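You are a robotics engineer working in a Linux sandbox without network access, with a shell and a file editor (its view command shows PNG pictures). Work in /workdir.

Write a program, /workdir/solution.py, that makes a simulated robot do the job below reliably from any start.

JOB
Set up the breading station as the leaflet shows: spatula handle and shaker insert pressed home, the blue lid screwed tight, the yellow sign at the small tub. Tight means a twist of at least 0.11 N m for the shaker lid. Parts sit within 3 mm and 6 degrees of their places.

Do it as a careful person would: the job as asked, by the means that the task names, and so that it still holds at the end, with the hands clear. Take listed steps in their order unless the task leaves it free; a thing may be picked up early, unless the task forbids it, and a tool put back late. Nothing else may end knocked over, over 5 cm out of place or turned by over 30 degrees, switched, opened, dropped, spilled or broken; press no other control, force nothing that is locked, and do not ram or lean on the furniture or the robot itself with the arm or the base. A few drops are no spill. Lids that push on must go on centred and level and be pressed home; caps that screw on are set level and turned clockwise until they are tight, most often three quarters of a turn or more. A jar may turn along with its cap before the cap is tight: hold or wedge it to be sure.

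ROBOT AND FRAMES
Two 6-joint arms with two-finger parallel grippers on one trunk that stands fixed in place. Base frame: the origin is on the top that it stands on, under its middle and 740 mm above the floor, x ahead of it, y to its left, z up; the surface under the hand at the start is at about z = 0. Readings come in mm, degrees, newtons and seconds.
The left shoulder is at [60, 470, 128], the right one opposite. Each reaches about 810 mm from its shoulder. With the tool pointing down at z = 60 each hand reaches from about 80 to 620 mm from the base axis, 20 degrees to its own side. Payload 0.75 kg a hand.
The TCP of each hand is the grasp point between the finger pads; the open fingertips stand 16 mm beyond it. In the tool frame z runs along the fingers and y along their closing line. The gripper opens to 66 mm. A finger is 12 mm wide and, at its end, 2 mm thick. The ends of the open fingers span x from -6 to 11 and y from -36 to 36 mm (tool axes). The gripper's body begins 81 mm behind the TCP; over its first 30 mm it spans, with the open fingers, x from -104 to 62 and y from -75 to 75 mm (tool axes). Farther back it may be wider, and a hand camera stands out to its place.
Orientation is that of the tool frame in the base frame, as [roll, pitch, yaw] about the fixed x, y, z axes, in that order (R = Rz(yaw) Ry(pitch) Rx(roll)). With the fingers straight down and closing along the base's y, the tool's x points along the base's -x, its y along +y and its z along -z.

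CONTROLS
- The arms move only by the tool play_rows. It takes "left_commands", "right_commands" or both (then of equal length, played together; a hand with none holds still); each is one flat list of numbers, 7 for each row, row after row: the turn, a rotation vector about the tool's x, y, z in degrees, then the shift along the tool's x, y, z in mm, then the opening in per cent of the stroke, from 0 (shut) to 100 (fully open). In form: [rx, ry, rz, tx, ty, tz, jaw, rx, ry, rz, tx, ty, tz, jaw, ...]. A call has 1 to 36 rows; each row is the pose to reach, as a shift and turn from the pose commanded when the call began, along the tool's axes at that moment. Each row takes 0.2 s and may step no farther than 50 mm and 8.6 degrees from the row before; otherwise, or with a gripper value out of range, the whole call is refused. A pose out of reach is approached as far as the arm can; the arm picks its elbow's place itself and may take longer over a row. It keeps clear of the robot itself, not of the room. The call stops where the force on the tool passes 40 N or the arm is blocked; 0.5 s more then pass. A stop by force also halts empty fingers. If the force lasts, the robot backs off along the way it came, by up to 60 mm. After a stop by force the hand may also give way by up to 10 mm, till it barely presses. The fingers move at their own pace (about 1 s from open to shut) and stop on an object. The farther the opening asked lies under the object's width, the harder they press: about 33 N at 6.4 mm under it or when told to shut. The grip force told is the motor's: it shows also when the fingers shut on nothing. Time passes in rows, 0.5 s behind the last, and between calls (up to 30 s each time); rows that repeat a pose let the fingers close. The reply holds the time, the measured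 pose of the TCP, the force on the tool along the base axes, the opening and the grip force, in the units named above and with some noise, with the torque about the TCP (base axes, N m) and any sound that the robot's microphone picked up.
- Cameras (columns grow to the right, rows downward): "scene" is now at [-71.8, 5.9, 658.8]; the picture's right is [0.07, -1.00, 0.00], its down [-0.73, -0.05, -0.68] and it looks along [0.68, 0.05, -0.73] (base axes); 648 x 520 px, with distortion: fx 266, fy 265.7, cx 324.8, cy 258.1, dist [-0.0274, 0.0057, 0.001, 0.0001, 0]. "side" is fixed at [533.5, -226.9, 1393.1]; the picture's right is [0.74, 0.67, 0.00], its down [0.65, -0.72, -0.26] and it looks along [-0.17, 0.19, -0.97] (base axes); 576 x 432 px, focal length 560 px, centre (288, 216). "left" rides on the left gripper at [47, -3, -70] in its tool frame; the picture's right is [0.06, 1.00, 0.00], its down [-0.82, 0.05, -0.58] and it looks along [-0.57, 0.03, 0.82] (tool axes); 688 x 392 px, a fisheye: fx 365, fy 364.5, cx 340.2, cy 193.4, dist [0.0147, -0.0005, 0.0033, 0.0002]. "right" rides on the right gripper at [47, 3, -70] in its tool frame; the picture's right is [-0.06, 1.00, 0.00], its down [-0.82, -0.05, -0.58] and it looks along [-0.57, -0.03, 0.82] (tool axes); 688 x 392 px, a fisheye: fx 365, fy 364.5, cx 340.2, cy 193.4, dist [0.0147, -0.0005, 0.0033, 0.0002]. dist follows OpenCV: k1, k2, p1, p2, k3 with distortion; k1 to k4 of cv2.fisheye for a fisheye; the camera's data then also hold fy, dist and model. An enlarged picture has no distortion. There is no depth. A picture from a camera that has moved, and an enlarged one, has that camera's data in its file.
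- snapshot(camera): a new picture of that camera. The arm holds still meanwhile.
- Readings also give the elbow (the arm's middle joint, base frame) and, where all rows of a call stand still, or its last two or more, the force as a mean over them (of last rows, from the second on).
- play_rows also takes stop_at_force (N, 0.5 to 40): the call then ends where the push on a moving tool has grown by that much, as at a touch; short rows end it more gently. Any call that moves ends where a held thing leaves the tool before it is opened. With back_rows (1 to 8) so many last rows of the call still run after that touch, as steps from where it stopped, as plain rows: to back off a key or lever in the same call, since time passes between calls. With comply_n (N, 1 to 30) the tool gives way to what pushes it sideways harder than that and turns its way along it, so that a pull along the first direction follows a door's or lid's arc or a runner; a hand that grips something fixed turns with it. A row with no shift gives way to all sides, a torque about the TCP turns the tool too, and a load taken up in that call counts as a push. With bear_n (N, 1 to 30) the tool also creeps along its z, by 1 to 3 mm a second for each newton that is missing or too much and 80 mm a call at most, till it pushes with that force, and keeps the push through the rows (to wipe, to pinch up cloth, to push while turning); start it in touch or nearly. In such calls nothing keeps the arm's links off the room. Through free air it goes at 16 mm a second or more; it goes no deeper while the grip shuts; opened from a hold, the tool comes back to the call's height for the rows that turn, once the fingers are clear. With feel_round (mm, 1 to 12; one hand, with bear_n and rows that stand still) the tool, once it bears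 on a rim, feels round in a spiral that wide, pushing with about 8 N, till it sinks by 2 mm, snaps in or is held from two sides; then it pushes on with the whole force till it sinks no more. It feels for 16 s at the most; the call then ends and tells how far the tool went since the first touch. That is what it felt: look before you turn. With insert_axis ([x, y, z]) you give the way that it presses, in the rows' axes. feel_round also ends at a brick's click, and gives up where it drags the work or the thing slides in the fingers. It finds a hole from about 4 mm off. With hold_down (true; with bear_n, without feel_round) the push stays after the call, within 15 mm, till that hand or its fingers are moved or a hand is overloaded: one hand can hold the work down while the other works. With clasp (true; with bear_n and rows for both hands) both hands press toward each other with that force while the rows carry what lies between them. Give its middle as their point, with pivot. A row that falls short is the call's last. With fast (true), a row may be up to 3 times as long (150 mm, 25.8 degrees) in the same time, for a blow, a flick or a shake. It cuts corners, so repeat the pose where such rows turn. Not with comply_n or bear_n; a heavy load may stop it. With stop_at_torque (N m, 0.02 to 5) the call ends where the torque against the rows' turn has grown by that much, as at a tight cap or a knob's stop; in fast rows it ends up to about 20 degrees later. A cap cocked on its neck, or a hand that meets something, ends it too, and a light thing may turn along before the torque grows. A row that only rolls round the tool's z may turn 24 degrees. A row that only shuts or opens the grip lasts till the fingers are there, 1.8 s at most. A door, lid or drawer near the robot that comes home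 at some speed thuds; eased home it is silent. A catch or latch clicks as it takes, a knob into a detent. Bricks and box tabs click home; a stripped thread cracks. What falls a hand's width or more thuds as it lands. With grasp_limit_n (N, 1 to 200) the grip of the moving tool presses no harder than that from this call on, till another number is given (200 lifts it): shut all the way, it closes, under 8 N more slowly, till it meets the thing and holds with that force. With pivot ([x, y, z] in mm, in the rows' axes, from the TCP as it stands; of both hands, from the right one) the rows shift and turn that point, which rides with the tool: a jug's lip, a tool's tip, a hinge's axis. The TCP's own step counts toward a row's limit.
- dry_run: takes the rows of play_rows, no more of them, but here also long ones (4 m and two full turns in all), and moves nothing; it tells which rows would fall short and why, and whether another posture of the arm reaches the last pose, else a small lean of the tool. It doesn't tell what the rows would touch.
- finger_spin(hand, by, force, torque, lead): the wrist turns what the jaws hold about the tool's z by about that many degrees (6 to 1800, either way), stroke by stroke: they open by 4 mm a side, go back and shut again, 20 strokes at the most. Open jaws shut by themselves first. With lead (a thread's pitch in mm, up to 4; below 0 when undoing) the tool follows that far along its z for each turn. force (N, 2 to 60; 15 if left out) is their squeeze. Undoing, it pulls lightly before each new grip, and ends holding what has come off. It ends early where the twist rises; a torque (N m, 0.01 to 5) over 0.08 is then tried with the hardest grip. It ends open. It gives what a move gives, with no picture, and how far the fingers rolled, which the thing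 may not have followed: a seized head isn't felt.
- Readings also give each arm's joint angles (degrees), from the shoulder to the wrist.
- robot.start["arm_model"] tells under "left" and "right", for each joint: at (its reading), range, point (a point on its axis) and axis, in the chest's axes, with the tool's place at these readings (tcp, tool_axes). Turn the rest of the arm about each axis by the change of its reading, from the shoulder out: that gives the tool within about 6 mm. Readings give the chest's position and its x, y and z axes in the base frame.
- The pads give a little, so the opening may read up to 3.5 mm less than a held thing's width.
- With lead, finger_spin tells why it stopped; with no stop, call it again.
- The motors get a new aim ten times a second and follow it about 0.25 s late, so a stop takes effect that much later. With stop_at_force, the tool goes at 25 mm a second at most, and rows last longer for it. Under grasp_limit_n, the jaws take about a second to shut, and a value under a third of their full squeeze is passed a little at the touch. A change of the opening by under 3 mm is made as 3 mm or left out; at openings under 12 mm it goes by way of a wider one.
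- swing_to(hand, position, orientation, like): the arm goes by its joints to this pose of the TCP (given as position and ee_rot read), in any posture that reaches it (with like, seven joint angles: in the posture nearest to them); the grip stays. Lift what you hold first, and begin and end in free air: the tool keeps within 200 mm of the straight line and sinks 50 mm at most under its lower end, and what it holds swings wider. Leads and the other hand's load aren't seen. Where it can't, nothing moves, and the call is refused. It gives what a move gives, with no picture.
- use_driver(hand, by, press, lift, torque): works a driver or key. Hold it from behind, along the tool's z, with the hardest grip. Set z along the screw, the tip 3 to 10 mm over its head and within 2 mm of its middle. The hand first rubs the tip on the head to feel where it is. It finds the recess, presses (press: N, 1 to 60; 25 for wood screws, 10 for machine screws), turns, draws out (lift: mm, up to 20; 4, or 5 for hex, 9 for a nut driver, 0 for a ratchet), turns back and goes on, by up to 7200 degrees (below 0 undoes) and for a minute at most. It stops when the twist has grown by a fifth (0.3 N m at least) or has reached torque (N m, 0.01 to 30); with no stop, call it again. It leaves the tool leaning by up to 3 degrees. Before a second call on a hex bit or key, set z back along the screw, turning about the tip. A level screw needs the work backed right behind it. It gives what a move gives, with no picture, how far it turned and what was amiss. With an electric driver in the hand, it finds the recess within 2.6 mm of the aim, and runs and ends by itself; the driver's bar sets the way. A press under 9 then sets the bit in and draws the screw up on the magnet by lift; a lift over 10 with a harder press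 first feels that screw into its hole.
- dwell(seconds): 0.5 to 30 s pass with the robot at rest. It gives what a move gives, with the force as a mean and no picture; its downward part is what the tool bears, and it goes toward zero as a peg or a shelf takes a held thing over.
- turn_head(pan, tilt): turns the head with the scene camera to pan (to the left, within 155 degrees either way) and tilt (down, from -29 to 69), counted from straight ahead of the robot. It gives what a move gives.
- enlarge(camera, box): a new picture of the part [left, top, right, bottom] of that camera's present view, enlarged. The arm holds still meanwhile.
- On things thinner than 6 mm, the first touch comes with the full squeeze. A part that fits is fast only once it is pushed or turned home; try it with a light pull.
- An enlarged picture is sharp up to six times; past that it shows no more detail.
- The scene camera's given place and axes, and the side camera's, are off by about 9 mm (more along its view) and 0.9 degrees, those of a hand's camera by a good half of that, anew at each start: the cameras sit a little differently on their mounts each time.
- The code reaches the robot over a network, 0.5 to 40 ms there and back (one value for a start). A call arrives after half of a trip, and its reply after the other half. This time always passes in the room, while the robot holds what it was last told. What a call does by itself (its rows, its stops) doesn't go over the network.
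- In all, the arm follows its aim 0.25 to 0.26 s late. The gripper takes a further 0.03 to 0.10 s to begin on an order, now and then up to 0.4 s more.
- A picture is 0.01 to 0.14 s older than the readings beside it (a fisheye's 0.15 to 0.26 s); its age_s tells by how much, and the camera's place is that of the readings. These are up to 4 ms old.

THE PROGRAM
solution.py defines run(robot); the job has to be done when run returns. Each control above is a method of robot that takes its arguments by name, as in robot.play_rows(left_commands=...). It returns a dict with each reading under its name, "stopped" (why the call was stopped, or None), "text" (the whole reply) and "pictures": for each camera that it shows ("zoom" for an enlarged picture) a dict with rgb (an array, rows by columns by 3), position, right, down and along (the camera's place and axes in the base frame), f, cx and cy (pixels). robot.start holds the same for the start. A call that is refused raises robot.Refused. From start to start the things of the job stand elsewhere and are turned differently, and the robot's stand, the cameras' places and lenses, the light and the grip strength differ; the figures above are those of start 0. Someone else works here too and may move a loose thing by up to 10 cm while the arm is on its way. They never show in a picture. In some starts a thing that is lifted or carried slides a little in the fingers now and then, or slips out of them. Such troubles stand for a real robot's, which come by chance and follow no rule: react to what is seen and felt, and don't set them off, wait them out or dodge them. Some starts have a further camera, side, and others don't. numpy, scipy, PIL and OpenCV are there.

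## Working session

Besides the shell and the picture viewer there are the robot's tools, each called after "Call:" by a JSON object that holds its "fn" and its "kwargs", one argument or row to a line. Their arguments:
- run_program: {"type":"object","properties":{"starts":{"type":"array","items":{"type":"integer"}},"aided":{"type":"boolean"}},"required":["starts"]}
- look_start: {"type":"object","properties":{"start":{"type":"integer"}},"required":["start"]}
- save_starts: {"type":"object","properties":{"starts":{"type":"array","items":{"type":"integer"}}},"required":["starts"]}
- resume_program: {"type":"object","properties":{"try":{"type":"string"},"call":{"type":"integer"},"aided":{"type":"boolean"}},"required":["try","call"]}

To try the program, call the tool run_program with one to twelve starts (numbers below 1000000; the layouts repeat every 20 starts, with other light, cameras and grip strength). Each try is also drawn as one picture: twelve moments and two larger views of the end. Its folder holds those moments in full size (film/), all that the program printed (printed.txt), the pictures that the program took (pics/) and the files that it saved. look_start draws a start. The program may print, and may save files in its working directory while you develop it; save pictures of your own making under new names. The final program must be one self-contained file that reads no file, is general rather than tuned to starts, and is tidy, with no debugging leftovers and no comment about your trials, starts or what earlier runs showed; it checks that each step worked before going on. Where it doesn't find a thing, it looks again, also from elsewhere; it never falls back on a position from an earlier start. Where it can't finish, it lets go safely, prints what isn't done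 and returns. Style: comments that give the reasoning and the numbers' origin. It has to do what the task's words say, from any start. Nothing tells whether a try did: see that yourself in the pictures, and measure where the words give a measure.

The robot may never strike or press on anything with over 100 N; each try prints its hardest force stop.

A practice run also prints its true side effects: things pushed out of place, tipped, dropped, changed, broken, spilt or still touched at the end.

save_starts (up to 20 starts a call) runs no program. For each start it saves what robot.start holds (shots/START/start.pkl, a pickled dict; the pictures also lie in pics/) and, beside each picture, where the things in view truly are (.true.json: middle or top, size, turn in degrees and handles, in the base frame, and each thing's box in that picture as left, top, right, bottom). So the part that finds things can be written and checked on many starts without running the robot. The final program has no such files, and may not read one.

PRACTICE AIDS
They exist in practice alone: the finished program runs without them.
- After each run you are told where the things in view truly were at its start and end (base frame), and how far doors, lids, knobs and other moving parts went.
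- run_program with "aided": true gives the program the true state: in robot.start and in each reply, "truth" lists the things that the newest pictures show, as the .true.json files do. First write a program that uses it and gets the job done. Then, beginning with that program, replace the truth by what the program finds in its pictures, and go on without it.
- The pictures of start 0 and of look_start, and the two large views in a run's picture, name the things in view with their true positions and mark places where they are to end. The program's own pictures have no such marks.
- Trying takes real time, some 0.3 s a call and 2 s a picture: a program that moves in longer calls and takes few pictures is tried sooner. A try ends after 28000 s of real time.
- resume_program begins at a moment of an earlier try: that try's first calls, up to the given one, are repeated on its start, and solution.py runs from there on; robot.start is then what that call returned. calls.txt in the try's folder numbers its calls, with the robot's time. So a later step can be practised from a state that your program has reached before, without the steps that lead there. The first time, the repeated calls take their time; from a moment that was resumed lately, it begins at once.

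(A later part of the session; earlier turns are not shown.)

```bash
cd /workdir && cat src/j_job.py
```

```text
# ---------------------------------------------------------------------------------------------
# The job, in the leaflet's order.
# ---------------------------------------------------------------------------------------------

class Seat:
    """Where a part belongs: on which base, where its foot lies there, how deep it goes in, by how much it may be off
    as it enters (the gap round it and the chamfers that lead it in), how high it rests before it is made fast, and which
    part has to be there first. A roomy seat does not bring its part to the middle."""

    def __init__(self, base, foot, depth, play, loose=0.0, after=None):
        self.base, self.local, self.depth, self.play, self.loose = base, pose(foot), depth, play, loose
        self.after, self.roomy = after or base, play >= 4


def on_board(name, play):
    x, y, _, _, top, _ = HOLDERS[name]
    return Seat("board", (x, y, BOARD_TOP), top - BOARD_TOP, play)


SEATS = {
    "spatula head": on_board("spatula head", 2.6),
    "spatula handle": Seat("spatula head", (0, 0, 55), 20, 1.8, loose=4.0),
    "shaker": on_board("shaker", 2.8),
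    "insert": Seat("shaker", (0, 0, 82.6), 8, 2.0, loose=1.5),
    "lid": Seat("shaker", (0, 0, 72.4), 21, 2.2, loose=6.0, after="insert"),
    "small tub": on_board("small tub", 4.0),
    "large tub": on_board("large tub", 4.0),
    # It is aimed at the board, since its room in the tub and the tub's in its holder add up to over 3 mm.
    "sifter": Seat("board", (*HOLDERS["large tub"][:2], BOARD_TOP + 5.2), 45, 4.0, after="large tub"),
    "yellow sign": on_board("yellow sign", 2.6),
    "orange sign": on_board("orange sign", 2.6),
}
# N, tried in turn till the fit snaps. With the joints' friction, more than 30 would run into the robot's own stop at 40.
PRESSES, PUSHES = {"spatula handle": (11, 15, 19), "insert": (18, 23, 27)}, (19, 24, 27, 30)
LID_TURNS = [Grasp([0, 0, 15], Y, 49.2, 8, lean, abs(lean) / 30) for lean in leans(48, 6)]
HANDLE_TOPS = [Grasp([0, 0, height], Y, 6, 10, lean, (160 - height) / 20, play=36) for height in (160, 130) for lean in leans(90, 15)]
LEAD = 4.0  # mm that the lid sinks in a turn
# N m at which a stroke stops, and the slow one that checks it: well over the 0.11 asked, and under the 0.33 at which the pads slip.
TWISTS = (0.16, 0.2)
TRIES, MENDS, STEPS = 14, 4, 70  # at most: tries for one part, pushes on it or nudges upright, and steps in all


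class Job(Scout):
    def __init__(self, robot):
        super().__init__(robot)
        self.seated, self.fast = {"board"}, set()  # the parts in their seats, and those that are pressed or screwed home
        self.tries, self.pushes, self.straightenings = collections.Counter(), collections.Counter(), 0
        self.setbacks = 0  # mishaps since a hand last took something
        self.idle = False  # nothing is left that can be done

    # ----- Taking a thing

    def landmarks(self, name):
        """The two standing things nearest to a thing."""
        others = [other for other in self.belief.things() if other not in (name, "leaflet", *self.cell.doubtful)
                  and not any(self.belief.rides_on(other, hand) for hand in self.arms)]
        return sorted(others, key=lambda other: least_gap(self.belief.blocks([name]), self.belief.blocks([other]), 300))[:2]

    def sight(self, arm, name):
        """Looks at a thing from just in front of it, and once more and wider if the two cameras do not agree."""
        for slack in (1.5, 8):
            self.belief.loosen(name, scatter_of(slack, slack, 0.2, 0.3, 0.3, slack))
            far = self.cell.look("scene", [name, arm.name], np.r_[self.cell.corners(name, 5 + 2 * slack), self.fingers(arm)])[name]
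            near = self.cell.look(arm.name, [name, *self.landmarks(name)])[name]
            note_state(self, name, arm)  #DBG
            if (far or near) and (False not in (far, near) or slack > 5):
                return
        if not self.holder(name):
            self.cell.lose(name)
        raise Trouble(f"the {name} is not where it was")

    def close_on(self, arm, name, grasp, goal):
        arm.settle_at(goal @ pose(Z * grasp.sink), (1.4, 2.0), grasp.pad)
        arm.grip(0)
        note(f"   gripped {name}: {arm.opening}")  #DBG
        # The opening reads up to 3.5 mm less than the width.
        if not max(grasp.width - 5, grasp.width / 3) < arm.opening < grasp.width + 2.5:
            raise Trouble(f"the fingers did not get the {name}")

    def standoff(self, arm, name, tool):
        """Joint angles from which to go in to a grasp. A loose thing may be moved meanwhile, so if it can be,
        the fingers wait higher than its top."""
        top, obstacles = self.cell.corners(name)[:, 2].max(), self.planner.obstacles(arm=self.cell.other(arm))
        for back in (45, 60, 75, 90):
            joints = arm.joints_for(tool @ pose(Z * -back))
            if arm.strain(joints) == np.inf or self.planner.room(arm, joints, STROKE, obstacles) < 4:
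                break
            if arm.blocks(joints, STROKE)[0][..., 2].min() > top + 6:
                return joints
        return arm.joints_for(tool @ BACK)

    def reach_in(self, arm, name, grasp, place):
        """Comes near a thing, looks at it and shuts the fingers on it. place() tells its pose as it is then known."""
        self.travel(arm, self.standoff(arm, name, place() @ grasp.pose))
        self.sight(arm, name)
        if grasp.opening < STROKE:
            arm.grip(grasp.opening)
        goal = place() @ grasp.pose
        stopped = arm.follow([arm.joints_for(goal @ pose(Z * -short)) for short in (36, 18, 0)], 15.0, touching=True)
        short = difference(arm.tool, goal)[:3]
        if stopped or short @ goal[:3, 2] > 7 or np.linalg.norm(short) > 12:
            arm.ease()
            raise Trouble(f"the {arm.name} hand met something on its way to the {name}")
        arm.resync()
        self.close_on(arm, name, grasp, goal)

    def take(self, arm, name, grasp):
        """Takes a thing from where it stands, or from the other hand."""
        self.reach_in(arm, name, grasp, lambda: self.belief.pose(name))
        # The pads centre it between them and square it to their faces; along them it stays where it was.
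        self.belief.hang(name, arm.name)
        lever = carried(self.belief.frames[name].local[:3, 3] - grasp.pad)
        self.belief.loosen(name, lever @ scatter_of(1, 3, 1, 4, 2, 4) @ lever.T)
        self.belief.assume(name, arm.name, inverse(grasp.pose), lever @ scatter_of(9, 0.7, 9, 1.5, 15, 1.5) @ lever.T)
        arm.grasp, arm.held_at = grasp, arm.opening

    def holder(self, name):
        return next((arm for arm in self.arms.values() if arm.load == name), None)

    def let_go(self, arm, opening):
        arm.grip(opening)
        self.slide(arm, arm.tool @ BACK)

    def rise_for(self, name):
        """How far a thing has to be lifted to be clear of all round it."""
        obstacles, blocks = self.planner.obstacles(but=[name]), self.belief.blocks([name])
        return next((rise for rise in range(20, 90, 5) if least_gap(blocks + Z * rise, obstacles) > 15), 90)

    def pick(self, arm, name, grasp, rise):
        """Takes and lifts a thing. One that binds in its stand would take the tray along; it is then set back."""
        support = self.belief.frames[name].parent
        self.take(arm, name, grasp)
        start, self.setbacks = arm.tool, 0
        stopped = arm.follow(arm.line(shifted(start, Z * rise)), 12.0, touching=True)
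        short = rise - (arm.tool[2, 3] - start[2, 3])
        note(f"   lifted {name}, short by {short:.1f}")  #DBG
        if stopped or short > 12 or (name in IN_STANDS and support in SUPPORTS and not self.track(support)):
            arm.follow(arm.line(start), 12.0, touching=True)
            arm.ease()
            self.belief.hang(name, support)
            self.cell.lose(name)
            raise Trouble(f"the {name} did not come free")
        arm.resync()

    def may_have_slid(self, arm, amount=1.0):
        """A held thing can slide along the pads and turn about their closing line; a tub that is held by a wall also droops."""
        lever = carried(self.belief.frames[arm.load].local[:3, 3] - arm.grasp.pad)
        droop = 2.0 if THINGS[arm.load].shape.milky else 0.7
        self.belief.loosen(arm.load, amount ** 2 * lever @ scatter_of(2, 0.3, 2, droop, 3, droop) @ lever.T)

    def hand_over(self, giver, taker, grasp, meeting):
        name = giver.load
        self.travel(giver, giver.joints_for(meeting @ inverse(self.belief.frames[name].local)))
        self.may_have_slid(giver, 2.0)
        self.cell.look("scene", [name, giver.name], np.r_[self.cell.corners(name, 15), self.fingers(giver)])
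        self.cell.look(giver.name, [name])
        self.take(taker, name, grasp)
        self.let_go(giver, giver.grasp.opening)

    # ----- Setting a thing in its seat

    def seat_pose(self, name, spin=0.0):
        return self.belief.pose(SEATS[name].base) @ SEATS[name].local @ pose(rotation=Z * spin)

    def mouth(self, name):
        """Points round the opening that a part goes into, and round the part's foot just above it."""
        seat, size = SEATS[name], THINGS[name].high[:2] * 2
        return apply(self.seat_pose(name), block(*(size + 3), seat.depth + 1, seat.depth + 14))

    def inspect(self, name, cameras, arm):
        """Looks at a part and its seat. True if the part shows in most of the pictures that can tell, and its base in one."""
        mouth, base = self.mouth(name), SEATS[name].base
        around = np.r_[self.cell.corners(name, 8), mouth + 25 * unit(mouth - mouth.mean(0))]
        marks, sights = [base, name] if base == "board" else [base, "board", name], []
        for camera in cameras:
            sights.append(self.cell.look(camera, marks, None if camera == arm.name else around))
        note_state(self, name, arm)  #DBG
        part, under = ([sight[mark] for sight in sights] for mark in (name, base))
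        return part.count(True) >= max(1, part.count(False)) and (True in under or False not in under)

    def inspect_held(self, arm, cameras, slid):
        name = arm.load
        self.may_have_slid(arm, slid)
        if not self.inspect(name, cameras, arm):
            self.track("board")
            self.may_have_slid(arm, 4.0)
            if not self.inspect(name, cameras, arm):
                raise Trouble(f"the {name} and its place are not both to be seen")
        # The plan leaves the hand some millimetres of room round the seat, which a bigger slide would use up.
        slip = self.belief.frames[name].local @ arm.grasp.pose
        if np.linalg.norm(apply(slip, arm.grasp.pad) - arm.grasp.pad) > 9 or np.linalg.norm(turn_of(slip)) > 9:
            raise Trouble(f"the {name} has slid in the fingers")

    def spin_of(self, name):
        """Of the turns in its seat that a part's symmetry allows, the one that it is nearest to."""
        yaw = yaw_of(inverse(self.seat_pose(name)) @ self.belief.pose(name))
        return yaw - wrap(yaw, THINGS[name].period or 1e-6)

    def miss(self, name):
        """By how much a part is off its seat: across, in height and in turn."""
        off = difference(self.seat_pose(name, self.spin_of(name)), self.belief.pose(name))
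        note(f"   off {name}: {off.round(1)}")  #DBG
        return np.linalg.norm(off[:2]), off[2], np.linalg.norm(off[3:])

    def sits(self, name):
        """The job allows 3 mm and 6 degrees. A part that is all the way down is held closer than that across by its seat.
        One that was found seated from close by, or has snapped home, is not doubted over a view's errors."""
        (across, height, askew), slack = self.miss(name), 8 if name in self.fast else 2 if name in self.seated else 0
        return across < 5 + slack and askew < 5 + slack and -13 < height < 2.5 + slack + SEATS[name].loose

    def assume_in_seat(self, name, drop):
        """Once let go a part rights itself and drops some or all of what is left of its way."""
        seat = SEATS[name]
        place = shifted(seat.local @ pose(rotation=Z * self.spin_of(name)), Z * drop / 2)
        self.belief.put(name, Frame(seat.base, place), scatter_of(1.5, 1.5, 1 + drop / 3, 1.5, 1.5, 2))

    def mark_seated(self, name):
        """Nothing sinks below its seat. A view that has it there has taken the rim of the seat for the part's own."""
        self.belief.hang(name, SEATS[name].base)
        if self.height(name) < -3:
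            self.assume_in_seat(name, 0.0)
        self.seated.add(name)

    def height(self, name):
        return self.belief.pose(name)[2, 3] - self.seat_pose(name)[2, 3]

    def tool_for(self, arm, spin, height):
        return shifted(self.seat_pose(arm.load, spin), Z * height) @ inverse(self.belief.frames[arm.load].local)

    def watchers(self, arm, name):
        """The cameras for a fit. For a close one the other hand comes to look on from the side."""
        other = self.cell.other(arm)
        outlook = None if SEATS[name].roomy else self.planner.outlook(other, self.mouth(name))[1]
        if outlook is None:
            return ["scene", arm.name]
        self.travel(other, outlook)
        self.cell.look(other.name, ["board"])
        return ["scene", arm.name, other.name]

    def line_up(self, arm, spin):
        """Brings the held part to just above its seat, checked by sight. Returns the cameras that see it there."""
        name = arm.load
        seat = SEATS[name]
        self.travel(arm, arm.joints_for(self.tool_for(arm, spin, seat.depth + 22)))
        cameras = self.watchers(arm, name)
        self.inspect_held(arm, cameras, 1.5)
        for attempt in range(4):
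            goal = self.tool_for(arm, spin, seat.depth + 4)
            if arm.strain(arm.joints_for(goal)) == np.inf:
                raise Trouble(f"the {arm.name} hand cannot reach the {name}'s place")
            if attempt == 0 or self.miss(name)[2] > 1.5:
                self.slide(arm, goal, 8.0)
            arm.settle_at(goal, (seat.play / 3, 2.5), self.belief.frames[name].local[:3, 3])
            self.inspect_held(arm, cameras, 0.4)
            across, _, askew = self.miss(name)
            if across < seat.play / 2 and askew < 2.5:
                break
        return cameras

    def lower(self, arm, spin):
        """Lowers the held part in short steps. Where it lags 4 mm behind them it has met something, and the hand feels
        round for the way on. Returns whether it has gone in."""
        name = arm.load
        seat, aim, feels = SEATS[name], self.height(name), 0
        end = 7 if seat.roomy else seat.loose + 0.8
        while self.height(name) > end and aim > seat.loose - 3:
            aim = max(aim - (5 if aim > seat.depth - 8 else 8), seat.loose - 3)
            stopped = arm.follow(arm.line(self.tool_for(arm, spin, aim)), 6.0, touching=True)
            self.miss(name)  #DBG
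            if stopped or self.height(name) > max(aim + 4, seat.loose + max(2.5, seat.depth / 8)):
                if feels == 2:
                    break
                arm.bear(6 if name in PRESSES else 12, feel_round=2.5)
                arm.ease()
                self.miss(name)  #DBG
                aim, feels = self.height(name), feels + 1
        if seat.roomy and self.height(name) <= end:
            # A hand that presses on drifts aside by 2 mm, so the last of the way is made in fine steps, to just short of a touch.
            arm.settle_at(self.tool_for(arm, spin, 1.0), (0.6, 1.2), self.belief.frames[name].local[:3, 3])
        return self.height(name) < (4 if seat.roomy else min(seat.depth - 3, seat.loose + seat.depth / 3))

    def press(self, arm, name, forces):
        """Presses harder and harder till the fit snaps home."""
        for force in forces:
            if "snap" in self.cell.sounds or arm.bear(force, 8):
                break
        if "snap" in self.cell.sounds:
            self.fast.add(name)

    def set_down(self, arm, spin):
        name = arm.load
        seat, cameras = SEATS[name], self.line_up(arm, spin)
        checkpoint(self, f"lined up {name}", spin=spin, cameras=cameras)  #DBG
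        self.cell.sounds = ""
        if not self.lower(arm, spin):
            self.slide(arm, shifted(arm.tool, Z * (seat.depth + 15 - self.height(name))), 8.0)
            raise Trouble(f"the {name} did not go in")
        if name in PRESSES:
            self.press(arm, name, PRESSES[name])
        arm.ease()
        self.miss(name)  #DBG
        self.assume_in_seat(name, max(self.height(name), 0))
        self.let_go(arm, arm.grasp.release)
        self.track("board")
        if seat.base != "board":
            self.belief.loosen(seat.base, scatter_of(0.5, 0.5, 0, 0.4, 0.4, 0.7))
        if not self.inspect(name, cameras, arm) and name not in self.fast:
            self.cell.lose(name)
            raise Trouble(f"the {name} is not seen in its place")
        if not self.sits(name):
            raise Trouble(f"the {name} does not sit right")
        self.mark_seated(name)
        note(f"   SEATED {name} fast {name in self.fast}")  #DBG

    def put_aside(self, arm):
        """Sets a load down gently on a free spot, to be taken anew or to leave the hand empty."""
        name, tool = arm.load, self.planner.parking(arm)
        self.rest(self.cell.other(arm))
        self.travel(arm, arm.joints_for(shifted(tool, Z * 30)))
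        arm.follow(arm.line(tool), 5.0, touching=True)
        arm.ease()
        self.belief.hang(name, None)
        self.cell.lose(name)
        self.let_go(arm, arm.grasp.release)

    def in_the_way(self, name):
        """A loose part that has come to lie on a thing or on its seat, or None."""
        places = [(self.seat_pose(name), 0)] + [(self.belief.pose(name), 12)] * (self.holder(name) is None)
        way = np.concatenate([apply(place, THINGS[name].blocks) + Z * rise for place, first in places for rise in range(first, 50, 6)])
        loose = [other for other in PARTS if other not in (name, *self.seated, *self.cell.doubtful)]
        return next((other for other in loose if least_gap(self.belief.blocks([other]), way) < -1), None)

    def move_away(self, name):
        arm, grasp = self.planner.reach_for(name, GRASPS[name] + odd_grasps(name), True)
        self.rest(self.cell.other(arm))
        self.pick(arm, name, grasp, self.rise_for(name))
        self.put_aside(arm)

    def bring(self, name):
        holder = self.holder(name)
        rise = 0 if holder else self.rise_for(name)
        plan = functools.partial(self.planner.transfer, name, self.seat_pose(name), (rise, SEATS[name].depth + 22), holder)
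        try:
            (arm, grasp), second, spin = plan()
        except Trouble:
            if name != REVERSIBLE or holder:
                raise
            self.belief.frames[name].local = THINGS[name].upside_down(self.belief.frames[name].local)
            (arm, grasp), second, spin = plan()
        self.rest(self.cell.other(arm))
        if holder:
            arm.grasp = grasp
        else:
            self.pick(arm, name, grasp, rise)
        if second:
            self.hand_over(arm, *second)
            self.rest(arm)
            arm = second[0]
        if spin is not None:
            self.set_down(arm, spin)

    # ----- Making things fast

    def push_home(self, name):
        """Where the grip was too weak to press a part home, the shut fingertips push on its top."""
        self.pushes[name] += 1
        top = THINGS[name].high[2]
        arm, grasp = self.planner.reach_for(name, [Grasp([0, 0, top], Y, 0, 0, lean) for lean in leans(48, 6)])
        self.rest(self.cell.other(arm))
        self.travel(arm, arm.joints_for(shifted(self.belief.pose(name) @ grasp.pose, Z * 30)))
        arm.grip(0)
        self.sight(arm, name)
        goal = shifted(self.belief.pose(name) @ grasp.pose, Z * 7)
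        self.slide(arm, goal, 8.0)
        arm.settle_at(goal, (0.9, 2.5), grasp.pad)
        self.cell.sounds = ""
        self.press(arm, name, PUSHES)
        arm.ease()
        self.slide(arm, shifted(arm.tool, Z * 35))
        self.track("board")
        if name not in self.fast:
            raise Trouble(f"the {name} did not snap home")

    def upright(self):
        """The handle's pose with the spatula upright in its holder."""
        head, handle = "spatula head", "spatula handle"
        return self.seat_pose(head, self.spin_of(head)) @ SEATS[handle].local @ pose(rotation=Z * self.spin_of(handle))

    def leans(self):
        """The head has a millimetre of play in its holder. So the spatula may lean by 3 degrees, with the handle's middle 5 mm off."""
        middle = THINGS["spatula handle"].middle
        return np.linalg.norm((apply(self.belief.pose("spatula handle"), middle) - apply(self.upright(), middle))[:2]) > 2.2

    def straighten(self):
        """The fingers shut where the handle's top belongs and so set the spatula upright, as it stays on its blunt edge."""
        name = "spatula handle"
        self.straightenings += 1
        arm, grasp = self.planner.reach_for(name, HANDLE_TOPS, True)
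        self.rest(self.cell.other(arm))
        self.reach_in(arm, name, grasp, self.upright)
        self.assume_in_seat("spatula head", 0.0)
        self.assume_in_seat(name, 0.0)
        self.let_go(arm, grasp.opening)
        self.track("board")
        for camera, around in (("scene", np.r_[self.cell.corners(name, 15), self.cell.corners("spatula head", 15)]), (arm.name, None)):
            self.cell.look(camera, ["board", name, "spatula head"], around)
        note(f"NOTE straightened {difference(self.upright(), self.belief.pose(name)).round(1)} still {self.leans()}"); note_state(self, name)  #DBG

    def screw(self):
        """The shaker stands too far off for upright fingers, so the hand swings round the lid's axis, stroke by stroke.
        The square holder keeps the shaker from turning along. The lid is tight when two strokes in a row end on the twist."""
        def axis():
            return pose(self.belief.pose("lid")[:3, 3])

        arm, stroke = self.planner.stroke(axis(), LID_TURNS, ["lid", "insert", "shaker"])
        self.rest(self.cell.other(arm))
        self.reach_in(arm, "lid", stroke[0], axis)
        turned, stiff = 0.0, False
        while True:
            start, middle = arm.tool, axis()
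            stations = [arm.joints_for(shifted(middle, -Z * (0.5 + LEAD * k / 36)) @ grasp.pose) for k, grasp in enumerate(stroke)]
            stopped = arm.follow(stations[1:], 6.0 if stiff else 11.0, touching=True, stop_at_torque=TWISTS[stiff])
            went = -difference(start, arm.tool)[5]
            if not stopped:
                arm.ease()
            tight, stiff, turned = stiff and "torque" in str(stopped) and went < 30, "torque" in str(stopped), turned + went
            arm.grip(STROKE)
            self.belief.frames["lid"].local[2, 3] -= np.clip(LEAD * went / 360, 0, max(self.height("lid"), 0))
            self.belief.loosen("lid", scatter_of(0, 0, 0.7, 0, 0, 0))
            seen = self.watch_lid(arm)
            note(f"   screw went {went:.0f} {stopped} height {self.height('lid'):.1f} seen {seen}")  #DBG
            # It takes a turn and a half; after two and a half it is only spinning.
            if tight or not seen or turned > 900 or (stopped and not stiff):
                break
            back = stroke[min(int(went / 10), len(stroke) - 1)::-1] if went > 0 else stroke[:1]
            if arm.follow([arm.joints_for(axis() @ grasp.pose) for grasp in back], 14.0):
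                raise Trouble(f"the {arm.name} hand met something beside the lid")
            self.close_on(arm, "lid", stroke[0], axis() @ stroke[0].pose)
        self.let_go(arm, STROKE)
        if not tight or self.height("lid") > SEATS["lid"].loose / 2:
            raise Trouble("the lid is not screwed down tight")
        self.fast.add("lid")

    def watch_lid(self, arm):
        self.track("board")
        self.belief.loosen("shaker", scatter_of(0.4, 0.4, 0, 0.3, 0.3, 0.7))
        return self.inspect("lid", ["scene", arm.name], arm)

    # ----- The whole

    def is_done(self, name):
        return name in self.seated and (name in self.fast or not SEATS[name].loose)

    def review(self):
        """Takes from the pictures which parts sit in their seats: one may have fallen into its own, or been knocked out."""
        self.survey(covered=["insert"] if "lid" in self.seated else [])
        for name, seat in SEATS.items():
            if name in self.cell.doubtful:
                continue
            if seat.after in self.seated and self.sits(name):
                note(f"   SEATED {name} fast {name in self.fast} by review") if name not in self.seated else 0  #DBG
                self.mark_seated(name)
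            else:
                note(f"NOTE unseated {name}") if name in self.seated else 0  #DBG
                self.seated.discard(name)
                self.fast.discard(name)

    def is_due(self, name):
        """Whether a part is still to be done and can be."""
        given_up = name in self.cell.doubtful or self.tries[name] >= TRIES or self.pushes[name] >= MENDS
        return not self.is_done(name) and not given_up and SEATS[name].after in self.seated

    def step(self):
        """Goes on with what a hand holds, or else with the first part that is due."""
        holder = next((arm for arm in self.arms.values() if arm.load), None)
        if holder:
            self.go_on(holder.load, holder)
            return
        self.review()
        due = [name for name in SEATS if self.is_due(name)]
        if any(self.misses[name] < HUNTS for name in self.cell.doubtful):
            return
        if "spatula handle" in self.fast - set(self.cell.doubtful) and self.leans() and self.straightenings < MENDS:
            self.straighten()
        elif due:
            self.go_on(due[0], None)
        else:
            self.idle = True

    def go_on(self, name, holder):
        """Seats a part and makes it fast, or first clears the way for that."""
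        checkpoint(self, f"before {name} {self.tries[name]}")  #DBG
        self.tries[name] += 1
        blocker = name not in self.seated and self.in_the_way(name)
        if holder and (blocker or self.setbacks >= 3 or self.tries[name] > TRIES):
            self.put_aside(holder)
        elif blocker:
            self.move_away(blocker)
        elif name not in self.seated:
            if holder:
                self.relocate("board")
            self.bring(name)
        if name in self.seated and not self.is_done(name):
            checkpoint(self, f"seated {name}")  #DBG
            if name == "lid":
                self.screw()
            else:
                self.push_home(name)

    def draw_back(self, arm):
        """After a mishap the fingers may be shut on something or stand right at it; they leave it along their length."""
        if arm.load or self.is_resting(arm):
            return
        if arm.jaw == 0 and arm.opening > 0.5:
            arm.grip(min(arm.opening + 12, STROKE))
        obstacles, joints = self.planner.obstacles(arm=self.cell.other(arm)), arm.joints_for(arm.tool @ BACK)
        now, then = (self.planner.room(arm, posture, arm.opening, obstacles) for posture in (arm.joints, joints))
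        if arm.strain(joints) < np.inf and then > min(now, 10) - 1:
            self.slide(arm, arm.tool @ BACK)

    def attempt(self, action, *arguments):
        """Runs an action and returns whether it went well. After a mishap it tells of it and frees the hands."""
        try:
            action(*arguments)
            return True
        except (Trouble, np.linalg.LinAlgError) as trouble:
            note(f"TROUBLE {trouble}")  #DBG
            checkpoint(self, f"trouble {self.cell.robot.calls}")  #DBG
            print(trouble)
        self.setbacks += 1
        for arm in self.arms.values():
            with contextlib.suppress(Trouble):
                self.draw_back(arm)
        return False

    def prepare(self):
        self.find_furniture()
        for arm in self.arms.values():
            self.attempt(self.calibrate, arm)
            self.rest(arm)

    def work(self):
        for _ in range(STEPS):
            self.attempt(self.step)
            if self.idle:
                return
        for arm in self.arms.values():
            if arm.load:
                self.attempt(self.put_aside, arm)
        self.attempt(self.rest, *self.arms.values())

    def run(self):
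        self.attempt(self.clear_view)
        if any(self.attempt(self.prepare) for _ in range(3)):
            self.work()
        undone = [name for name in SEATS if not self.is_done(name) or name in self.cell.doubtful]
        print("Not done: " + ", ".join(undone) if undone else "The station is set up.")


def run(robot):
    Job(robot).run()
```

```bash
cd /workdir && cat src/h_plan.py
```

```text
# ---------------------------------------------------------------------------------------------
# Planning: which hand takes a thing how, and by which way an arm gets somewhere.
# ---------------------------------------------------------------------------------------------

class Grasp:
    """The tool in a thing's axes. The fingers close along closing and reach depth past point; lean turns them
    about the closing line, away from straight down. Open, they stand wider than the thing by play."""

    def __init__(self, point, closing, width, depth, lean, cost=0.0, play=22.0):
        closing = unit(closing)
        along = turn(closing * lean) @ unit(closing * closing[2] - Z + 1e-6 * X)
        axes = np.c_[np.cross(closing, along), closing, along]
        self.pad = np.array([3.0, 0, TIP - depth])  # the fingers' ends lie 3 mm toward the camera
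        self.pose = pose(point - axes @ self.pad, axes)
        self.width, self.cost, self.kind, self.spin, self.sink = width, cost + (lean / 70) ** 2, self, 0, 0.0
        self.opening, self.release = min(width + play, STROKE), width + 8

    def hand(self, opening=None):
        return apply(self.pose, np.r_[finger_blocks(round(opening or self.opening)), BODY])

    def swept(self, opening):
        """The room between the thing and the open fingertips; whatever stood there would be pinched along."""
        sides = (opening + self.width) / 4 * np.array([1, -1])
        return np.array([block(10.4, (opening - self.width) / 2, TIP - 12, TIP, 3.7, side) for side in sides])

    def spun(self, angle):
        out = copy.copy(self)
        out.pose, out.spin = pose(rotation=Z * angle) @ self.pose, self.spin + angle
        return out

    def as_held(self, local):
        """The grasp as it has turned out, with the thing at this pose in the tool's axes."""
        out = copy.copy(self)
        out.pose, out.cost, out.kind, out.spin = inverse(local), 0.0, out, 0
        return out


def leans(most, step):
    return np.arange(-most, most + 1, step)


def wall_grasps(side, height):
    outward = [0, 1, -4.5 / (height - 6)]
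    return [Grasp([along, side / 2 - 2.7, height - 11], np.multiply(outward, way), 2.7, 10, lean, abs(along) / 15)
            for along in (0, -15, 15) for way in (1, -1) for lean in leans(45, 15)]


def sign_grasps():
    return ([Grasp([0, 0, 30], X, 50, 8, lean, 0.5) for lean in leans(50, 10)]
            + [Grasp([along, 0, 36], Y, 5, depth, lean, (12 - depth) / 5 + abs(along) / 30)
               for along in (0, -16, 16) for depth in (4, 12) for lean in leans(48, 12)])


GRASPS = {
    "spatula head": [Grasp([along, 0, 63], Y, 10.9, 8, lean, abs(along) / 40) for along in (0, -15, 15) for lean in leans(60, 10)]
    + [Grasp([0, 0, 62], X, 47.6, 8, lean, 1.0) for lean in leans(60, 15)],
    "spatula handle": [Grasp([0, 0, height], Y, 6, 10, lean, height / 100) for height in (55, 70, 90, 120, 155) for lean in leans(90, 15)],
    "shaker": [Grasp([0, 0, 50], Y, 49.5, 12, lean) for lean in leans(60, 10)],
    "insert": [Grasp([0, 0, 7], Y, 39, 3, lean, abs(lean) / 20) for lean in leans(36, 6)],
    "lid": [Grasp([0, 0, 15], Y, 49.2, 8, lean, abs(lean) / 30) for lean in leans(36, 6)],
    "sifter": [Grasp([0, 0, 48], Y, 22.4, 8, lean, abs(lean) / 30) for lean in leans(40, 10)],
    "small tub": wall_grasps(105, 44), "large tub": wall_grasps(130, 50),
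    "yellow sign": sign_grasps(), "orange sign": sign_grasps(),
}
GRASPS = {name: [grasp for grasp in grasps if least_gap(apply(grasp.pose, BODY), THINGS[name].blocks) > 6]
          for name, grasps in GRASPS.items()}


def wall_pinches(side, height):
    """Across a tub's wall, or from its rim to its floor."""
    return [pinch for along in (0, -26, 26) for way in (1, -1) for pinch in (
        ([along, side / 2 - 2.7, height - 11], [0, way, -4.5 * way / (height - 6)], 2.7), ([along, side / 2 - 10, height / 2], Z * way, height))]


ROUND = [turn(Z * angle) @ Y for angle in (0, 30, 60)]
SIGN_PINCHES = ([([0, 0, z], X, 50) for z in (12, 21, 30)] + [([0, 0, 21], way, 42) for way in (Z, -Z)]
                + [([x, 0, z], Y, 5) for x in (0, -18, 18) for z in (8, 34)])
# Where else each part can be pinched, if it has to be: point, closing line and width.
PINCHES = {
    "spatula head": [([0, 0, z], X, 47.6) for z in (25, 42, 62)] + [([x, 0, z], Y, 10.9) for x in (0, -18, 18) for z in (25, 48, 69)],
    "spatula handle": [([0, 0, z], *across) for z in (25, 55, 85, 115, 145) for across in ((X, 14), (Y, 6))],
    "shaker": [([0, 0, z], Y, 49.5) for z in (18, 35, 50)] + [([0, 0, 77], way, 39.4) for way in ROUND],
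    "insert": [([0, 0, 5.2], Y, 39)], "lid": [([0, 0, 12], Y, 49.2)],
    "sifter": [([0, 0, 48], way, 22.4) for way in ROUND] + [([0, 50, SIFTER_PLATE / 2], way, SIFTER_PLATE) for way in (Z, -Z)],
    "small tub": wall_pinches(105, 44), "large tub": wall_pinches(130, 50),
    "yellow sign": SIGN_PINCHES, "orange sign": SIGN_PINCHES,
}


@functools.cache
def odd_grasps(name):
    """Grasps from all sides, for a part that lies anyhow or in a narrow place. Whichever face it lies on, some end
    2.5 mm short of that face; the hand then sinks till it touches before it shuts, to get what it can of a flat thing."""
    thing, out = THINGS[name], []
    for (point, closing, width), lean in itertools.product(PINCHES[name], range(-180, 180, 15)):
        across, _, along = Grasp(point, closing, width, 0, lean).pose[:3, :3].T
        room = np.where(along > 0, thing.high - point, point - thing.low) - 2.5 - 5.2 * np.abs(across)
        short = min(10, *(room / np.maximum(np.abs(along), 1e-6))[np.abs(along) > 0.2])
        for depth, play in itertools.product({10, short}, (22, 9)):
            grasp = Grasp(point, closing, width, depth, lean, play=play)
            # The farther from its middle a thing is held, the more it turns in the fingers.
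            grasp.cost = 1 + (10 - depth) / 10 + (play < 10) + np.linalg.norm(point - thing.middle) / 80
            grasp.sink = 3.5 * (depth < 4)
            if depth > -2 and min(least_gap(grasp.hand() - along * back, thing.blocks) for back in (0, 20, 40)) > 1:
                out.append(grasp)
    return out


# The table and the trunk.
FIXED = np.array([block(2000, 3000, -50, 0, x=500), block(130, 130, 0, 750)])
BACK = pose((0, 0, -45))  # from here the open fingers go in along their length, and to here they draw back


def cheapest(options, surcharge, slack=0.0):
    """The option (bound, ...) with the least bound plus surcharge, which is slow to tell and never below 0."""
    best = np.inf, None
    for option in sorted(options, key=lambda option: option[0]):
        if option[0] >= best[0] - slack:
            break
        cost = option[0] + surcharge(option)
        if cost < best[0]:
            best = cost, option
    return best


def best_few(stances, count):
    """The easiest stances that have room, as (cost, arm, grasp)."""
    roomy = (stance for stance in sorted(stances, key=lambda stance: stance[0]) if stance[3]() < np.inf)
    return [(cost + tight(), arm, grasp) for cost, arm, grasp, tight in itertools.islice(roomy, count)]


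def tightness(room):
    return np.inf if room < 1 else 0.3 * max(0.0, 7 - room)


def grouped(stances):
    out = {}
    for stance in stances:
        out.setdefault((stance[1], stance[2].kind), []).append(stance)
    return out


def gap_between(first, second):
    """The least gap between two hands on one thing, also while one of them comes or goes; their bodies need 15 mm more."""
    gap = least_gap(apply(first.pose, BODY), apply(second.pose, BODY)) - 15
    for a, b in ((first, second), (second, first)):
        for hand in (a.hand(), a.hand(STROKE) + a.pose[:3, :3] @ BACK[:3, 3]):
            gap = min(gap, least_gap(hand, b.hand())) if gap >= 4 else gap
    return gap


class Planner:
    def __init__(self, cell):
        self.cell, self.belief, self.random = cell, cell.belief, np.random.default_rng(0)
        self.tried = []  # (thing, arm, tool's pose) of earlier plans; a step that is tried again is tried another way

    def obstacles(self, but=(), arm=None):
        """Blocks of all that stands about, and of the given arm with its load. A part that was not seen yet may be
        anywhere on its tray."""
        loose = [name for name in self.belief.things() if name not in but and not any(
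            self.belief.rides_on(name, other.name) for other in self.cell.arms.values() if other is not arm)]
        unseen = [apply(self.belief.pose(tray), [block(*2 * THINGS[tray].high[:2], 0, THINGS[name].high[2] + TRAY_FLOOR)])
                  for tray in CARGO for name in CARGO[tray] if name not in (*self.belief.frames, *but)]
        return np.concatenate([FIXED, self.belief.blocks(loose), *unseen, *(arm.blocks(arm.joints, arm.opening) if arm else ())])

    def room(self, arm, joints, opening, obstacles, load=None):
        """The least gap to the obstacles; body and links, less well known than the fingers, count as 6 mm thicker.
        As dry runs tell, the robot also keeps its forearms 135 mm from a line 240 mm long across its trunk."""
        fingers, body = arm.blocks(joints, opening)
        if load is not None:
            fingers = np.r_[fingers, apply(arm.tool_at(joints), load)]
        forearm = np.linspace(*arm.model.chain(joints - arm.linkage.zeros)[1][2:4], 8)
        aloof = np.hypot(forearm[:, 0], np.maximum(np.abs(forearm[:, 1]) - 120, 0)).min() - 138
        return min(least_gap(fingers, obstacles), least_gap(body, obstacles, 46) - 6, aloof)

    def stances(self, name, place, rise, obstacles, holds, picking):
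        """All ways to hold a thing at a pose and rise above it, as (strain, arm, grasp, tightness)."""
        out = []
        for (arm, base), angle in itertools.product(holds, range(0, 360, THINGS[name].period or 15)):
            grasp = base.spun(angle)
            tool = place @ grasp.pose
            if tool[2, 2] > 0.2 or not arm.within(tool, 600) or apply(tool, np.r_[BODY, finger_blocks(round(grasp.release))])[..., 2].min() < 0:
                continue
            postures = [arm.joints_for(t) for t in (tool, tool @ BACK, shifted(tool, Z * rise))]
            strain = max(arm.strain(joints) for joints in postures)
            if strain < np.inf:
                opening = grasp.opening if picking else grasp.release
                tight = functools.cache(functools.partial(self.tightness_of, arm, grasp, postures, opening, obstacles))
                again = sum((thing, hand) == (name, arm) and np.abs(difference(tool, other)).max() < 20 for thing, hand, other in self.tried)
                out.append((strain + grasp.cost / 2 + 1.5 * again, arm, grasp, tight))
        return out

    def tightness_of(self, arm, grasp, postures, opening, obstacles):
        if least_gap(apply(arm.tool_at(postures[0]), grasp.swept(opening)), obstacles) < 0:
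            return np.inf
        return tightness(min(self.room(arm, *state, obstacles) for state in zip(postures, (opening, STROKE, opening))))

    def transfer(self, name, seat, rises, holder):
        """How to bring a thing to its seat from where it stands or is held: (arm, grasp), the second hand's (arm, grasp,
        meeting place) or None, and the angle by which the thing will sit turned in its seat, as its symmetry allows.
        That angle is None if the second hand only helps the first to a better grasp."""
        obstacles, place = self.obstacles(but=[name]), self.belief.pose(name)
        held = holder and holder.grasp.as_held(self.belief.frames[name].local)
        for odd in (False, True) if holder or tilt_of(place) < 8 else (True,):
            holds = list(itertools.product(self.cell.arms.values(), GRASPS[name] + (odd_grasps(name) if odd else [])))
            if holder:
                picks, holds = [(0.0, holder, held, lambda: 0.0)], [(holder, held)] + [hold for hold in holds if hold[0] is not holder]
            else:
                picks = self.stances(name, place, rises[0], obstacles, holds, True)
            places = self.stances(name, seat, rises[1], obstacles, holds, False)
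            # A sign that stands as it was found keeps its front to the front.
            turned = 0.0 if odd or THINGS[name].period == 0 else np.inf if name in SIGNS else 4.0
            direct = [(a[0] + b[0] + (turned if a[2].spin != b[2].spin else 0), a, b) for kind, group in grouped(picks).items()
                      for a, b in itertools.product(group, [b for b in places if (b[1], b[2].kind) == kind])]
            cost, option = cheapest(direct, lambda option: option[1][3]() + option[2][3]())
            note(f"   plan {name}: odd {odd} {len(picks)} picks {len(places)} places, direct {cost:.1f}")  #DBG
            plan = option and (option[1][1:3], None, option[2][2].spin - option[1][2].spin)
            plan = self.relay(name, picks, places, obstacles, odd, cost) or plan
            if plan:
                break
        else:
            goals = best_few(places, 12)

            def useful(arm, grasp):
                return 0.0 if any(hand is not arm and gap_between(grasp, last) > 8 for _, hand, last in goals) else np.inf

            helpers = [(grasp.cost, arm, grasp, functools.cache(functools.partial(useful, arm, grasp))) for arm, grasp in holds]
            plan = self.relay(name, picks, helpers, obstacles, True, np.inf)
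            if plan is None:
                raise Trouble(f"no hand can bring the {name} to its place")
            plan = (*plan[:2], None)
        first, second, spin = plan
        arm, grasp = (second or first)[:2]
        self.tried += [(name, first[0], place @ first[1].pose), (name, arm, seat @ grasp.spun(spin or 0).pose)]
        return plan

    def relay(self, name, picks, places, obstacles, odd, limit):
        """The best plan with a handover, if it costs less than limit. A second grasp is a second chance of a mishap."""
        if limit < 4:
            return None
        picks, places = (sum((best_few([s for s in stances if s[1] is arm], 70) for arm in self.cell.arms.values()), [])
                         for stances in (picks, places))
        spins = range(0, 360, THINGS[name].period or 90) if odd else [0]
        pairs = [(3 + a[0] + b[0], a, b, spin) for a in picks for b in places for spin in spins if a[1] is not b[1]]
        plans = {}

        def surcharge(option):
            _, (_, giver, held), (_, taker, grasp), spin = option
            grasp = grasp.spun(-spin)
            gap = gap_between(held, grasp)
            if gap < 4 or len(plans) == 50:
                return np.inf
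            price, meeting = self.meeting(name, giver, held, taker, grasp, obstacles, odd)
            plans[option] = (giver, held), (taker, grasp, meeting), spin
            return price + tightness(gap - 3)

        cost, option = cheapest([pair for pair in pairs if pair[0] < limit], surcharge, 0.8 * odd)
        note(f"   plan {name}: handover {cost:.1f} after {len(plans)}")  #DBG
        return plans[option] if cost < limit else None

    def reach_for(self, name, grasps, picking=False):
        """The arm and the grasp, of those given, that get at a thing most easily where it is."""
        holds = list(itertools.product(self.cell.arms.values(), grasps))
        stances = self.stances(name, self.belief.pose(name), 30, self.obstacles(but=[name]), holds, picking)
        option = cheapest(stances, lambda stance: stance[3]())[1]
        if option is None:
            raise Trouble(f"no hand gets at the {name}")
        self.tried.append((name, option[1], self.belief.pose(name) @ option[2].pose))
        return option[1:3]

    def stroke(self, place, grasps, but):
        """The arm that can best turn a round thing clockwise, and its grasps along that stroke, 10 degrees apart.
        A long stroke is better, up to what one call holds, and so is one with the fingers upright."""
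        obstacles, best = self.obstacles(but), (0.0, None, None)
        for arm, base in itertools.product(self.cell.arms.values(), grasps):
            ring = [base.spun(-angle) for angle in range(0, 360, 10)]
            postures = [arm.joints_for(place @ grasp.pose) for grasp in ring]
            free = [arm.within(place @ grasp.pose, 600) and arm.strain(joints) < 1.5 and self.room(arm, joints, STROKE, obstacles) > 8
                    for grasp, joints in zip(ring, postures)]
            for first in range(36):
                run = list(itertools.takewhile(lambda k: free[k] and np.abs(postures[k] - postures[k - 1]).max() < 30,
                                               np.arange(first, first + 13) % 36))
                merit = run and (len(run) - 1) / (1 + base.cost / 2 + max(arm.strain(postures[k]) for k in run) / 5)
                if run and merit > best[0]:
                    best = merit, arm, [ring[k] for k in run]
        if best[1] is None:
            raise Trouble("no hand can turn the lid")
        return best[1:]

    def meeting(self, name, giver, held, taker, grasp, obstacles, odd):
        """Cost and pose of the thing for handing it from one grasp to another, low over the table's middle. It stays
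        upright, or if odd, is turned so that each hand comes from its own side."""
        if odd:
            apart, across = held.pose[:3, 2] - grasp.pose[:3, 2], taker.model.shoulder - giver.model.shoulder
            level = pose(rotation=Rotation.align_vectors([across], [apart])[0].as_matrix()) @ pose(-apply(held.pose, held.pad))
            turns = [pose(Z * 40, Z * yaw) @ pose(rotation=Y * roll) @ level for yaw in (-25, 0, 25) for roll in range(0, 360, 30)]
        else:
            turns = [pose(rotation=Z * yaw) for yaw in range(0, 360, 30)]
        options = []
        for x, y, z, turned in itertools.product((310, 370), (-70, 0, 70), (70, 120), turns):
            place = shifted(turned, (x, y, z))
            tools = [(giver, place @ held.pose), (taker, place @ grasp.pose)]
            if all(tool[2, 2] < 0.3 and arm.within(tool, 570) for arm, tool in tools):
                postures = [arm.joints_for(tool) for arm, tool in tools]
                options.append((giver.strain(postures[0]) + taker.strain(postures[1]) + (z - 70) / 200, place, postures))

        def surcharge(option):
            _, place, (mine, yours) = option
            load = apply(inverse(held.pose), THINGS[name].blocks)
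            roomy = (self.room(giver, mine, held.opening, obstacles, load) > 18 and self.room(taker, yours, grasp.opening, obstacles) > 18
                     and least_gap(giver.blocks(mine, held.opening)[1], taker.blocks(yours, grasp.opening)[1]) > 18)
            # One hand has to come and the other to go, each along its fingers.
            afar = ((arm, arm.joints_for(place @ hold.pose @ BACK @ BACK)) for arm, hold in ((giver, held), (taker, grasp)))
            return 0.0 if roomy and all(self.room(arm, joints, STROKE, obstacles) > 15 for arm, joints in afar) else np.inf

        cost, option = cheapest(options, surcharge)
        return cost, option and option[1]

    def parking(self, arm):
        """The tool's pose for setting its load down on a free, level spot: upright if that can be, else with the fingers upright."""
        thing, local = THINGS[arm.load], self.belief.frames[arm.load].local
        obstacles, options = self.obstacles(arm=self.cell.other(arm)), []
        for x, y, yaw, upright in itertools.product(range(190, 440, 40), range(-440, 441, 40), range(0, 360, 60), (True, False)):
            tool = flat_pose(x, y, 0, yaw) @ inverse(local) if upright else tool_down((x, y, 0), yaw)
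            corners = apply(tool @ local, thing.corners)
            ground = self.cell.ground(corners)
            tool = shifted(tool, Z * (ground[0] - corners[:, 2].min()))
            if np.ptp(ground) == 0 and arm.within(tool, 570):
                options.append((arm.strain(arm.joints_for(tool)) + 3 * (not upright) + abs(y - arm.tool[1, 3]) / 200, tool))

        def surcharge(option):
            tool = option[1]
            postures = [arm.joints_for(t) for t in (tool, shifted(tool, Z * 30), tool @ BACK)]
            if max(map(arm.strain, postures)) == np.inf or min(self.room(arm, joints, STROKE, obstacles) for joints in postures) < 0:
                return np.inf
            # Shifted to each side and lifted off the ground, the load tells how much room it has.
            ring = np.r_[np.eye(3)[:2], -np.eye(3)[:2]]
            load = apply(tool @ local, thing.blocks) + Z * 1.5
            return next((cost for cost, room in ((0, 20), (1.5, 10), (4, 3))
                         if least_gap(np.concatenate([load + side * room for side in ring]), obstacles) > 0), np.inf)

        option = cheapest(options, surcharge)[1]
        if option is None:
            raise Trouble(f"there is no free spot for the {arm.load}")
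        return option[1]

    def ways(self, arm, start, goal):
        """Lists of joint stations to choose from. A way may leave each end upward or backward along the fingers. Between,
        it may pass a point off the joints' straight line, or the hand may go in a bow toward the trunk."""
        exits = [[[joints]] + [[joints, arm.joints_for(tool)] for way in (30, 70, 140) for tool in (shifted(end, Z * way), end @ pose(Z * -way))]
                 for joints, end in ((joints, arm.tool_at(joints)) for joints in (start, goal))]
        exits = [[way for way in ways if all(arm.strain(joints) < np.inf for joints in way[1:])] for ways in exits]
        out = [first + last[::-1] for first, last in itertools.product(*exits)]
        for count in range(450 if arm.load else 300):
            first, last = (ways[self.random.integers(len(ways))] for ways in exits)
            if count < 300:
                spread = self.random.uniform(0.2, 1) * np.array([25, 20, 20, 15, 15, 15])
                middles = [start + (goal - start) * self.random.uniform(0.2, 0.8) + [0, -12, 0, 0, 0, 0] + self.random.normal(size=6) * spread]
            else:
                bow, ends = self.random.uniform(size=3) * [-170, 0, 70], [arm.tool_at(way[-1]) for way in (first, last)]
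                middles = [arm.joints_for(pose(between(*ends, share)[:3, 3] + bow * np.sin(np.pi * share),
                                               arm.tool_at(first[-1] + (last[-1] - first[-1]) * share)[:3, :3])) for share in (0.25, 0.5, 0.75)]
            if all(arm.strain(joints) < np.inf for joints in middles):
                out.append(first + middles + last[::-1])
        return out

    def route(self, arm, goal):
        """Joint stations by which an arm gets to the goal's joint angles with 15 mm of room, or failing that with 8.
        Near its ends the way needs no more room than they have."""
        start, obstacles = arm.joints, self.obstacles(arm=self.cell.other(arm))
        opening = arm.opening if arm.load else STROKE
        load = arm.load and apply(self.belief.frames[arm.load].local, THINGS[arm.load].blocks)
        ends = [(arm.tool_at(joints), self.room(arm, joints, opening, obstacles, load)) for joints in (start, goal)]
        if ends[1][1] < -6:
            raise Trouble(f"there is no room where the {arm.name} hand is to go")

        def clear(stations, margin, grace):
            path = arm.spaced(stations, 20.0, 5.0)
            for k in sorted(range(len(path)), key=lambda k: -((k + 1) & -(k + 1))):  # coarse to fine
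                tool = arm.tool_at(path[k])
                need = min(room - 1 + 0.2 * max(np.linalg.norm(tool[:3, 3] - end[:3, 3]) - grace, 0) for end, room in ends)
                if self.room(arm, path[k], opening, obstacles, load) < min(margin, need):
                    return False
            return True

        def length(way):
            """About the millimetres that the hand goes. A load that slips should not fall far, nor behind the board."""
            way, reach = np.array(way), 0.0
            if load is not None:
                passed = np.array([arm.tool_at(joints)[:3, 3] for joints in np.r_[way, (way[1:] + way[:-1]) / 2]])
                reach = (passed.max(0) - passed[[0, len(way) - 1]].max(0)) @ [3, 0, 3]
            return np.linalg.norm(np.diff(way, axis=0) * [8, 8, 6, 3, 3, 2], axis=1).sum() + reach

        ways = sorted(self.ways(arm, start, goal), key=length)
        for (margin, grace), stations in itertools.product(((15, 10), (8, 70)), ways):
            if clear(stations, margin, grace):
                note(f"      route {arm.name} via {len(stations) - 2} margin {margin}; ends {ends[0][1]:.0f} {ends[1][1]:.0f} {arm.load} top {np.array([arm.tool_at(j)[:3, 3] for j in arm.spaced(stations, 40)]).max(0)[[0, 2]].round()}")  #DBG
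                return stations[1:]
        raise Trouble(f"no free way for the {arm.name} hand")

    def aimed(self, arm, target, yaw, dip, distance):
        """The tool's pose that points its camera, which looks 35 degrees aside from the fingers, at a target."""
        tool = tool_down((0, 0, 0), yaw, 55 - dip)
        camera = tool @ self.belief.frames[arm.camera].local
        return shifted(tool, target - camera[:3, 2] * distance - camera[:3, 3])

    def outlook(self, arm, points, dips=(15, 30, 45), eyes=()):
        """Cost and joint angles of a posture from which an arm's camera sees a box of points, across the lines of sight
        of the head and of any other eyes; of the given angles of view, the lowest is best."""
        target, head = points.mean(0), self.belief.pose("scene camera")
        obstacles = np.r_[self.obstacles(arm=self.cell.other(arm)), [points]]
        sights, faces, options = unit(target - np.array([head[:3, 3], *eyes])), self.cell.screens(arm.name, arm), []
        for yaw, dip, distance in itertools.product(range(0, 360, 20), dips, (240, 320, 400)):
            tool = self.aimed(arm, target, yaw, dip, distance)
            camera, joints = tool @ self.belief.frames[arm.camera].local, arm.joints_for(tool)
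            parallel = ((sights @ camera[:3, 2]) ** 2).sum()
            cost = arm.strain(joints) / 3 + 2 * parallel + dip / 60 + distance / 500 + np.abs(joints - arm.joints).max() / 200
            options.append((cost, joints, camera))

        def surcharge(option):
            _, joints, camera = option
            if self.room(arm, joints, STROKE, obstacles) < 35:
                return np.inf
            own = faces_of(np.concatenate(arm.blocks(joints, STROKE)))
            return sum(4 * hidden(apply(inverse(eye), points), apply(inverse(eye), screens)).mean()
                       for eye, screens in ((camera, faces), (head, own)))

        cost, option = cheapest(options, surcharge)
        return cost, option and option[1]
```

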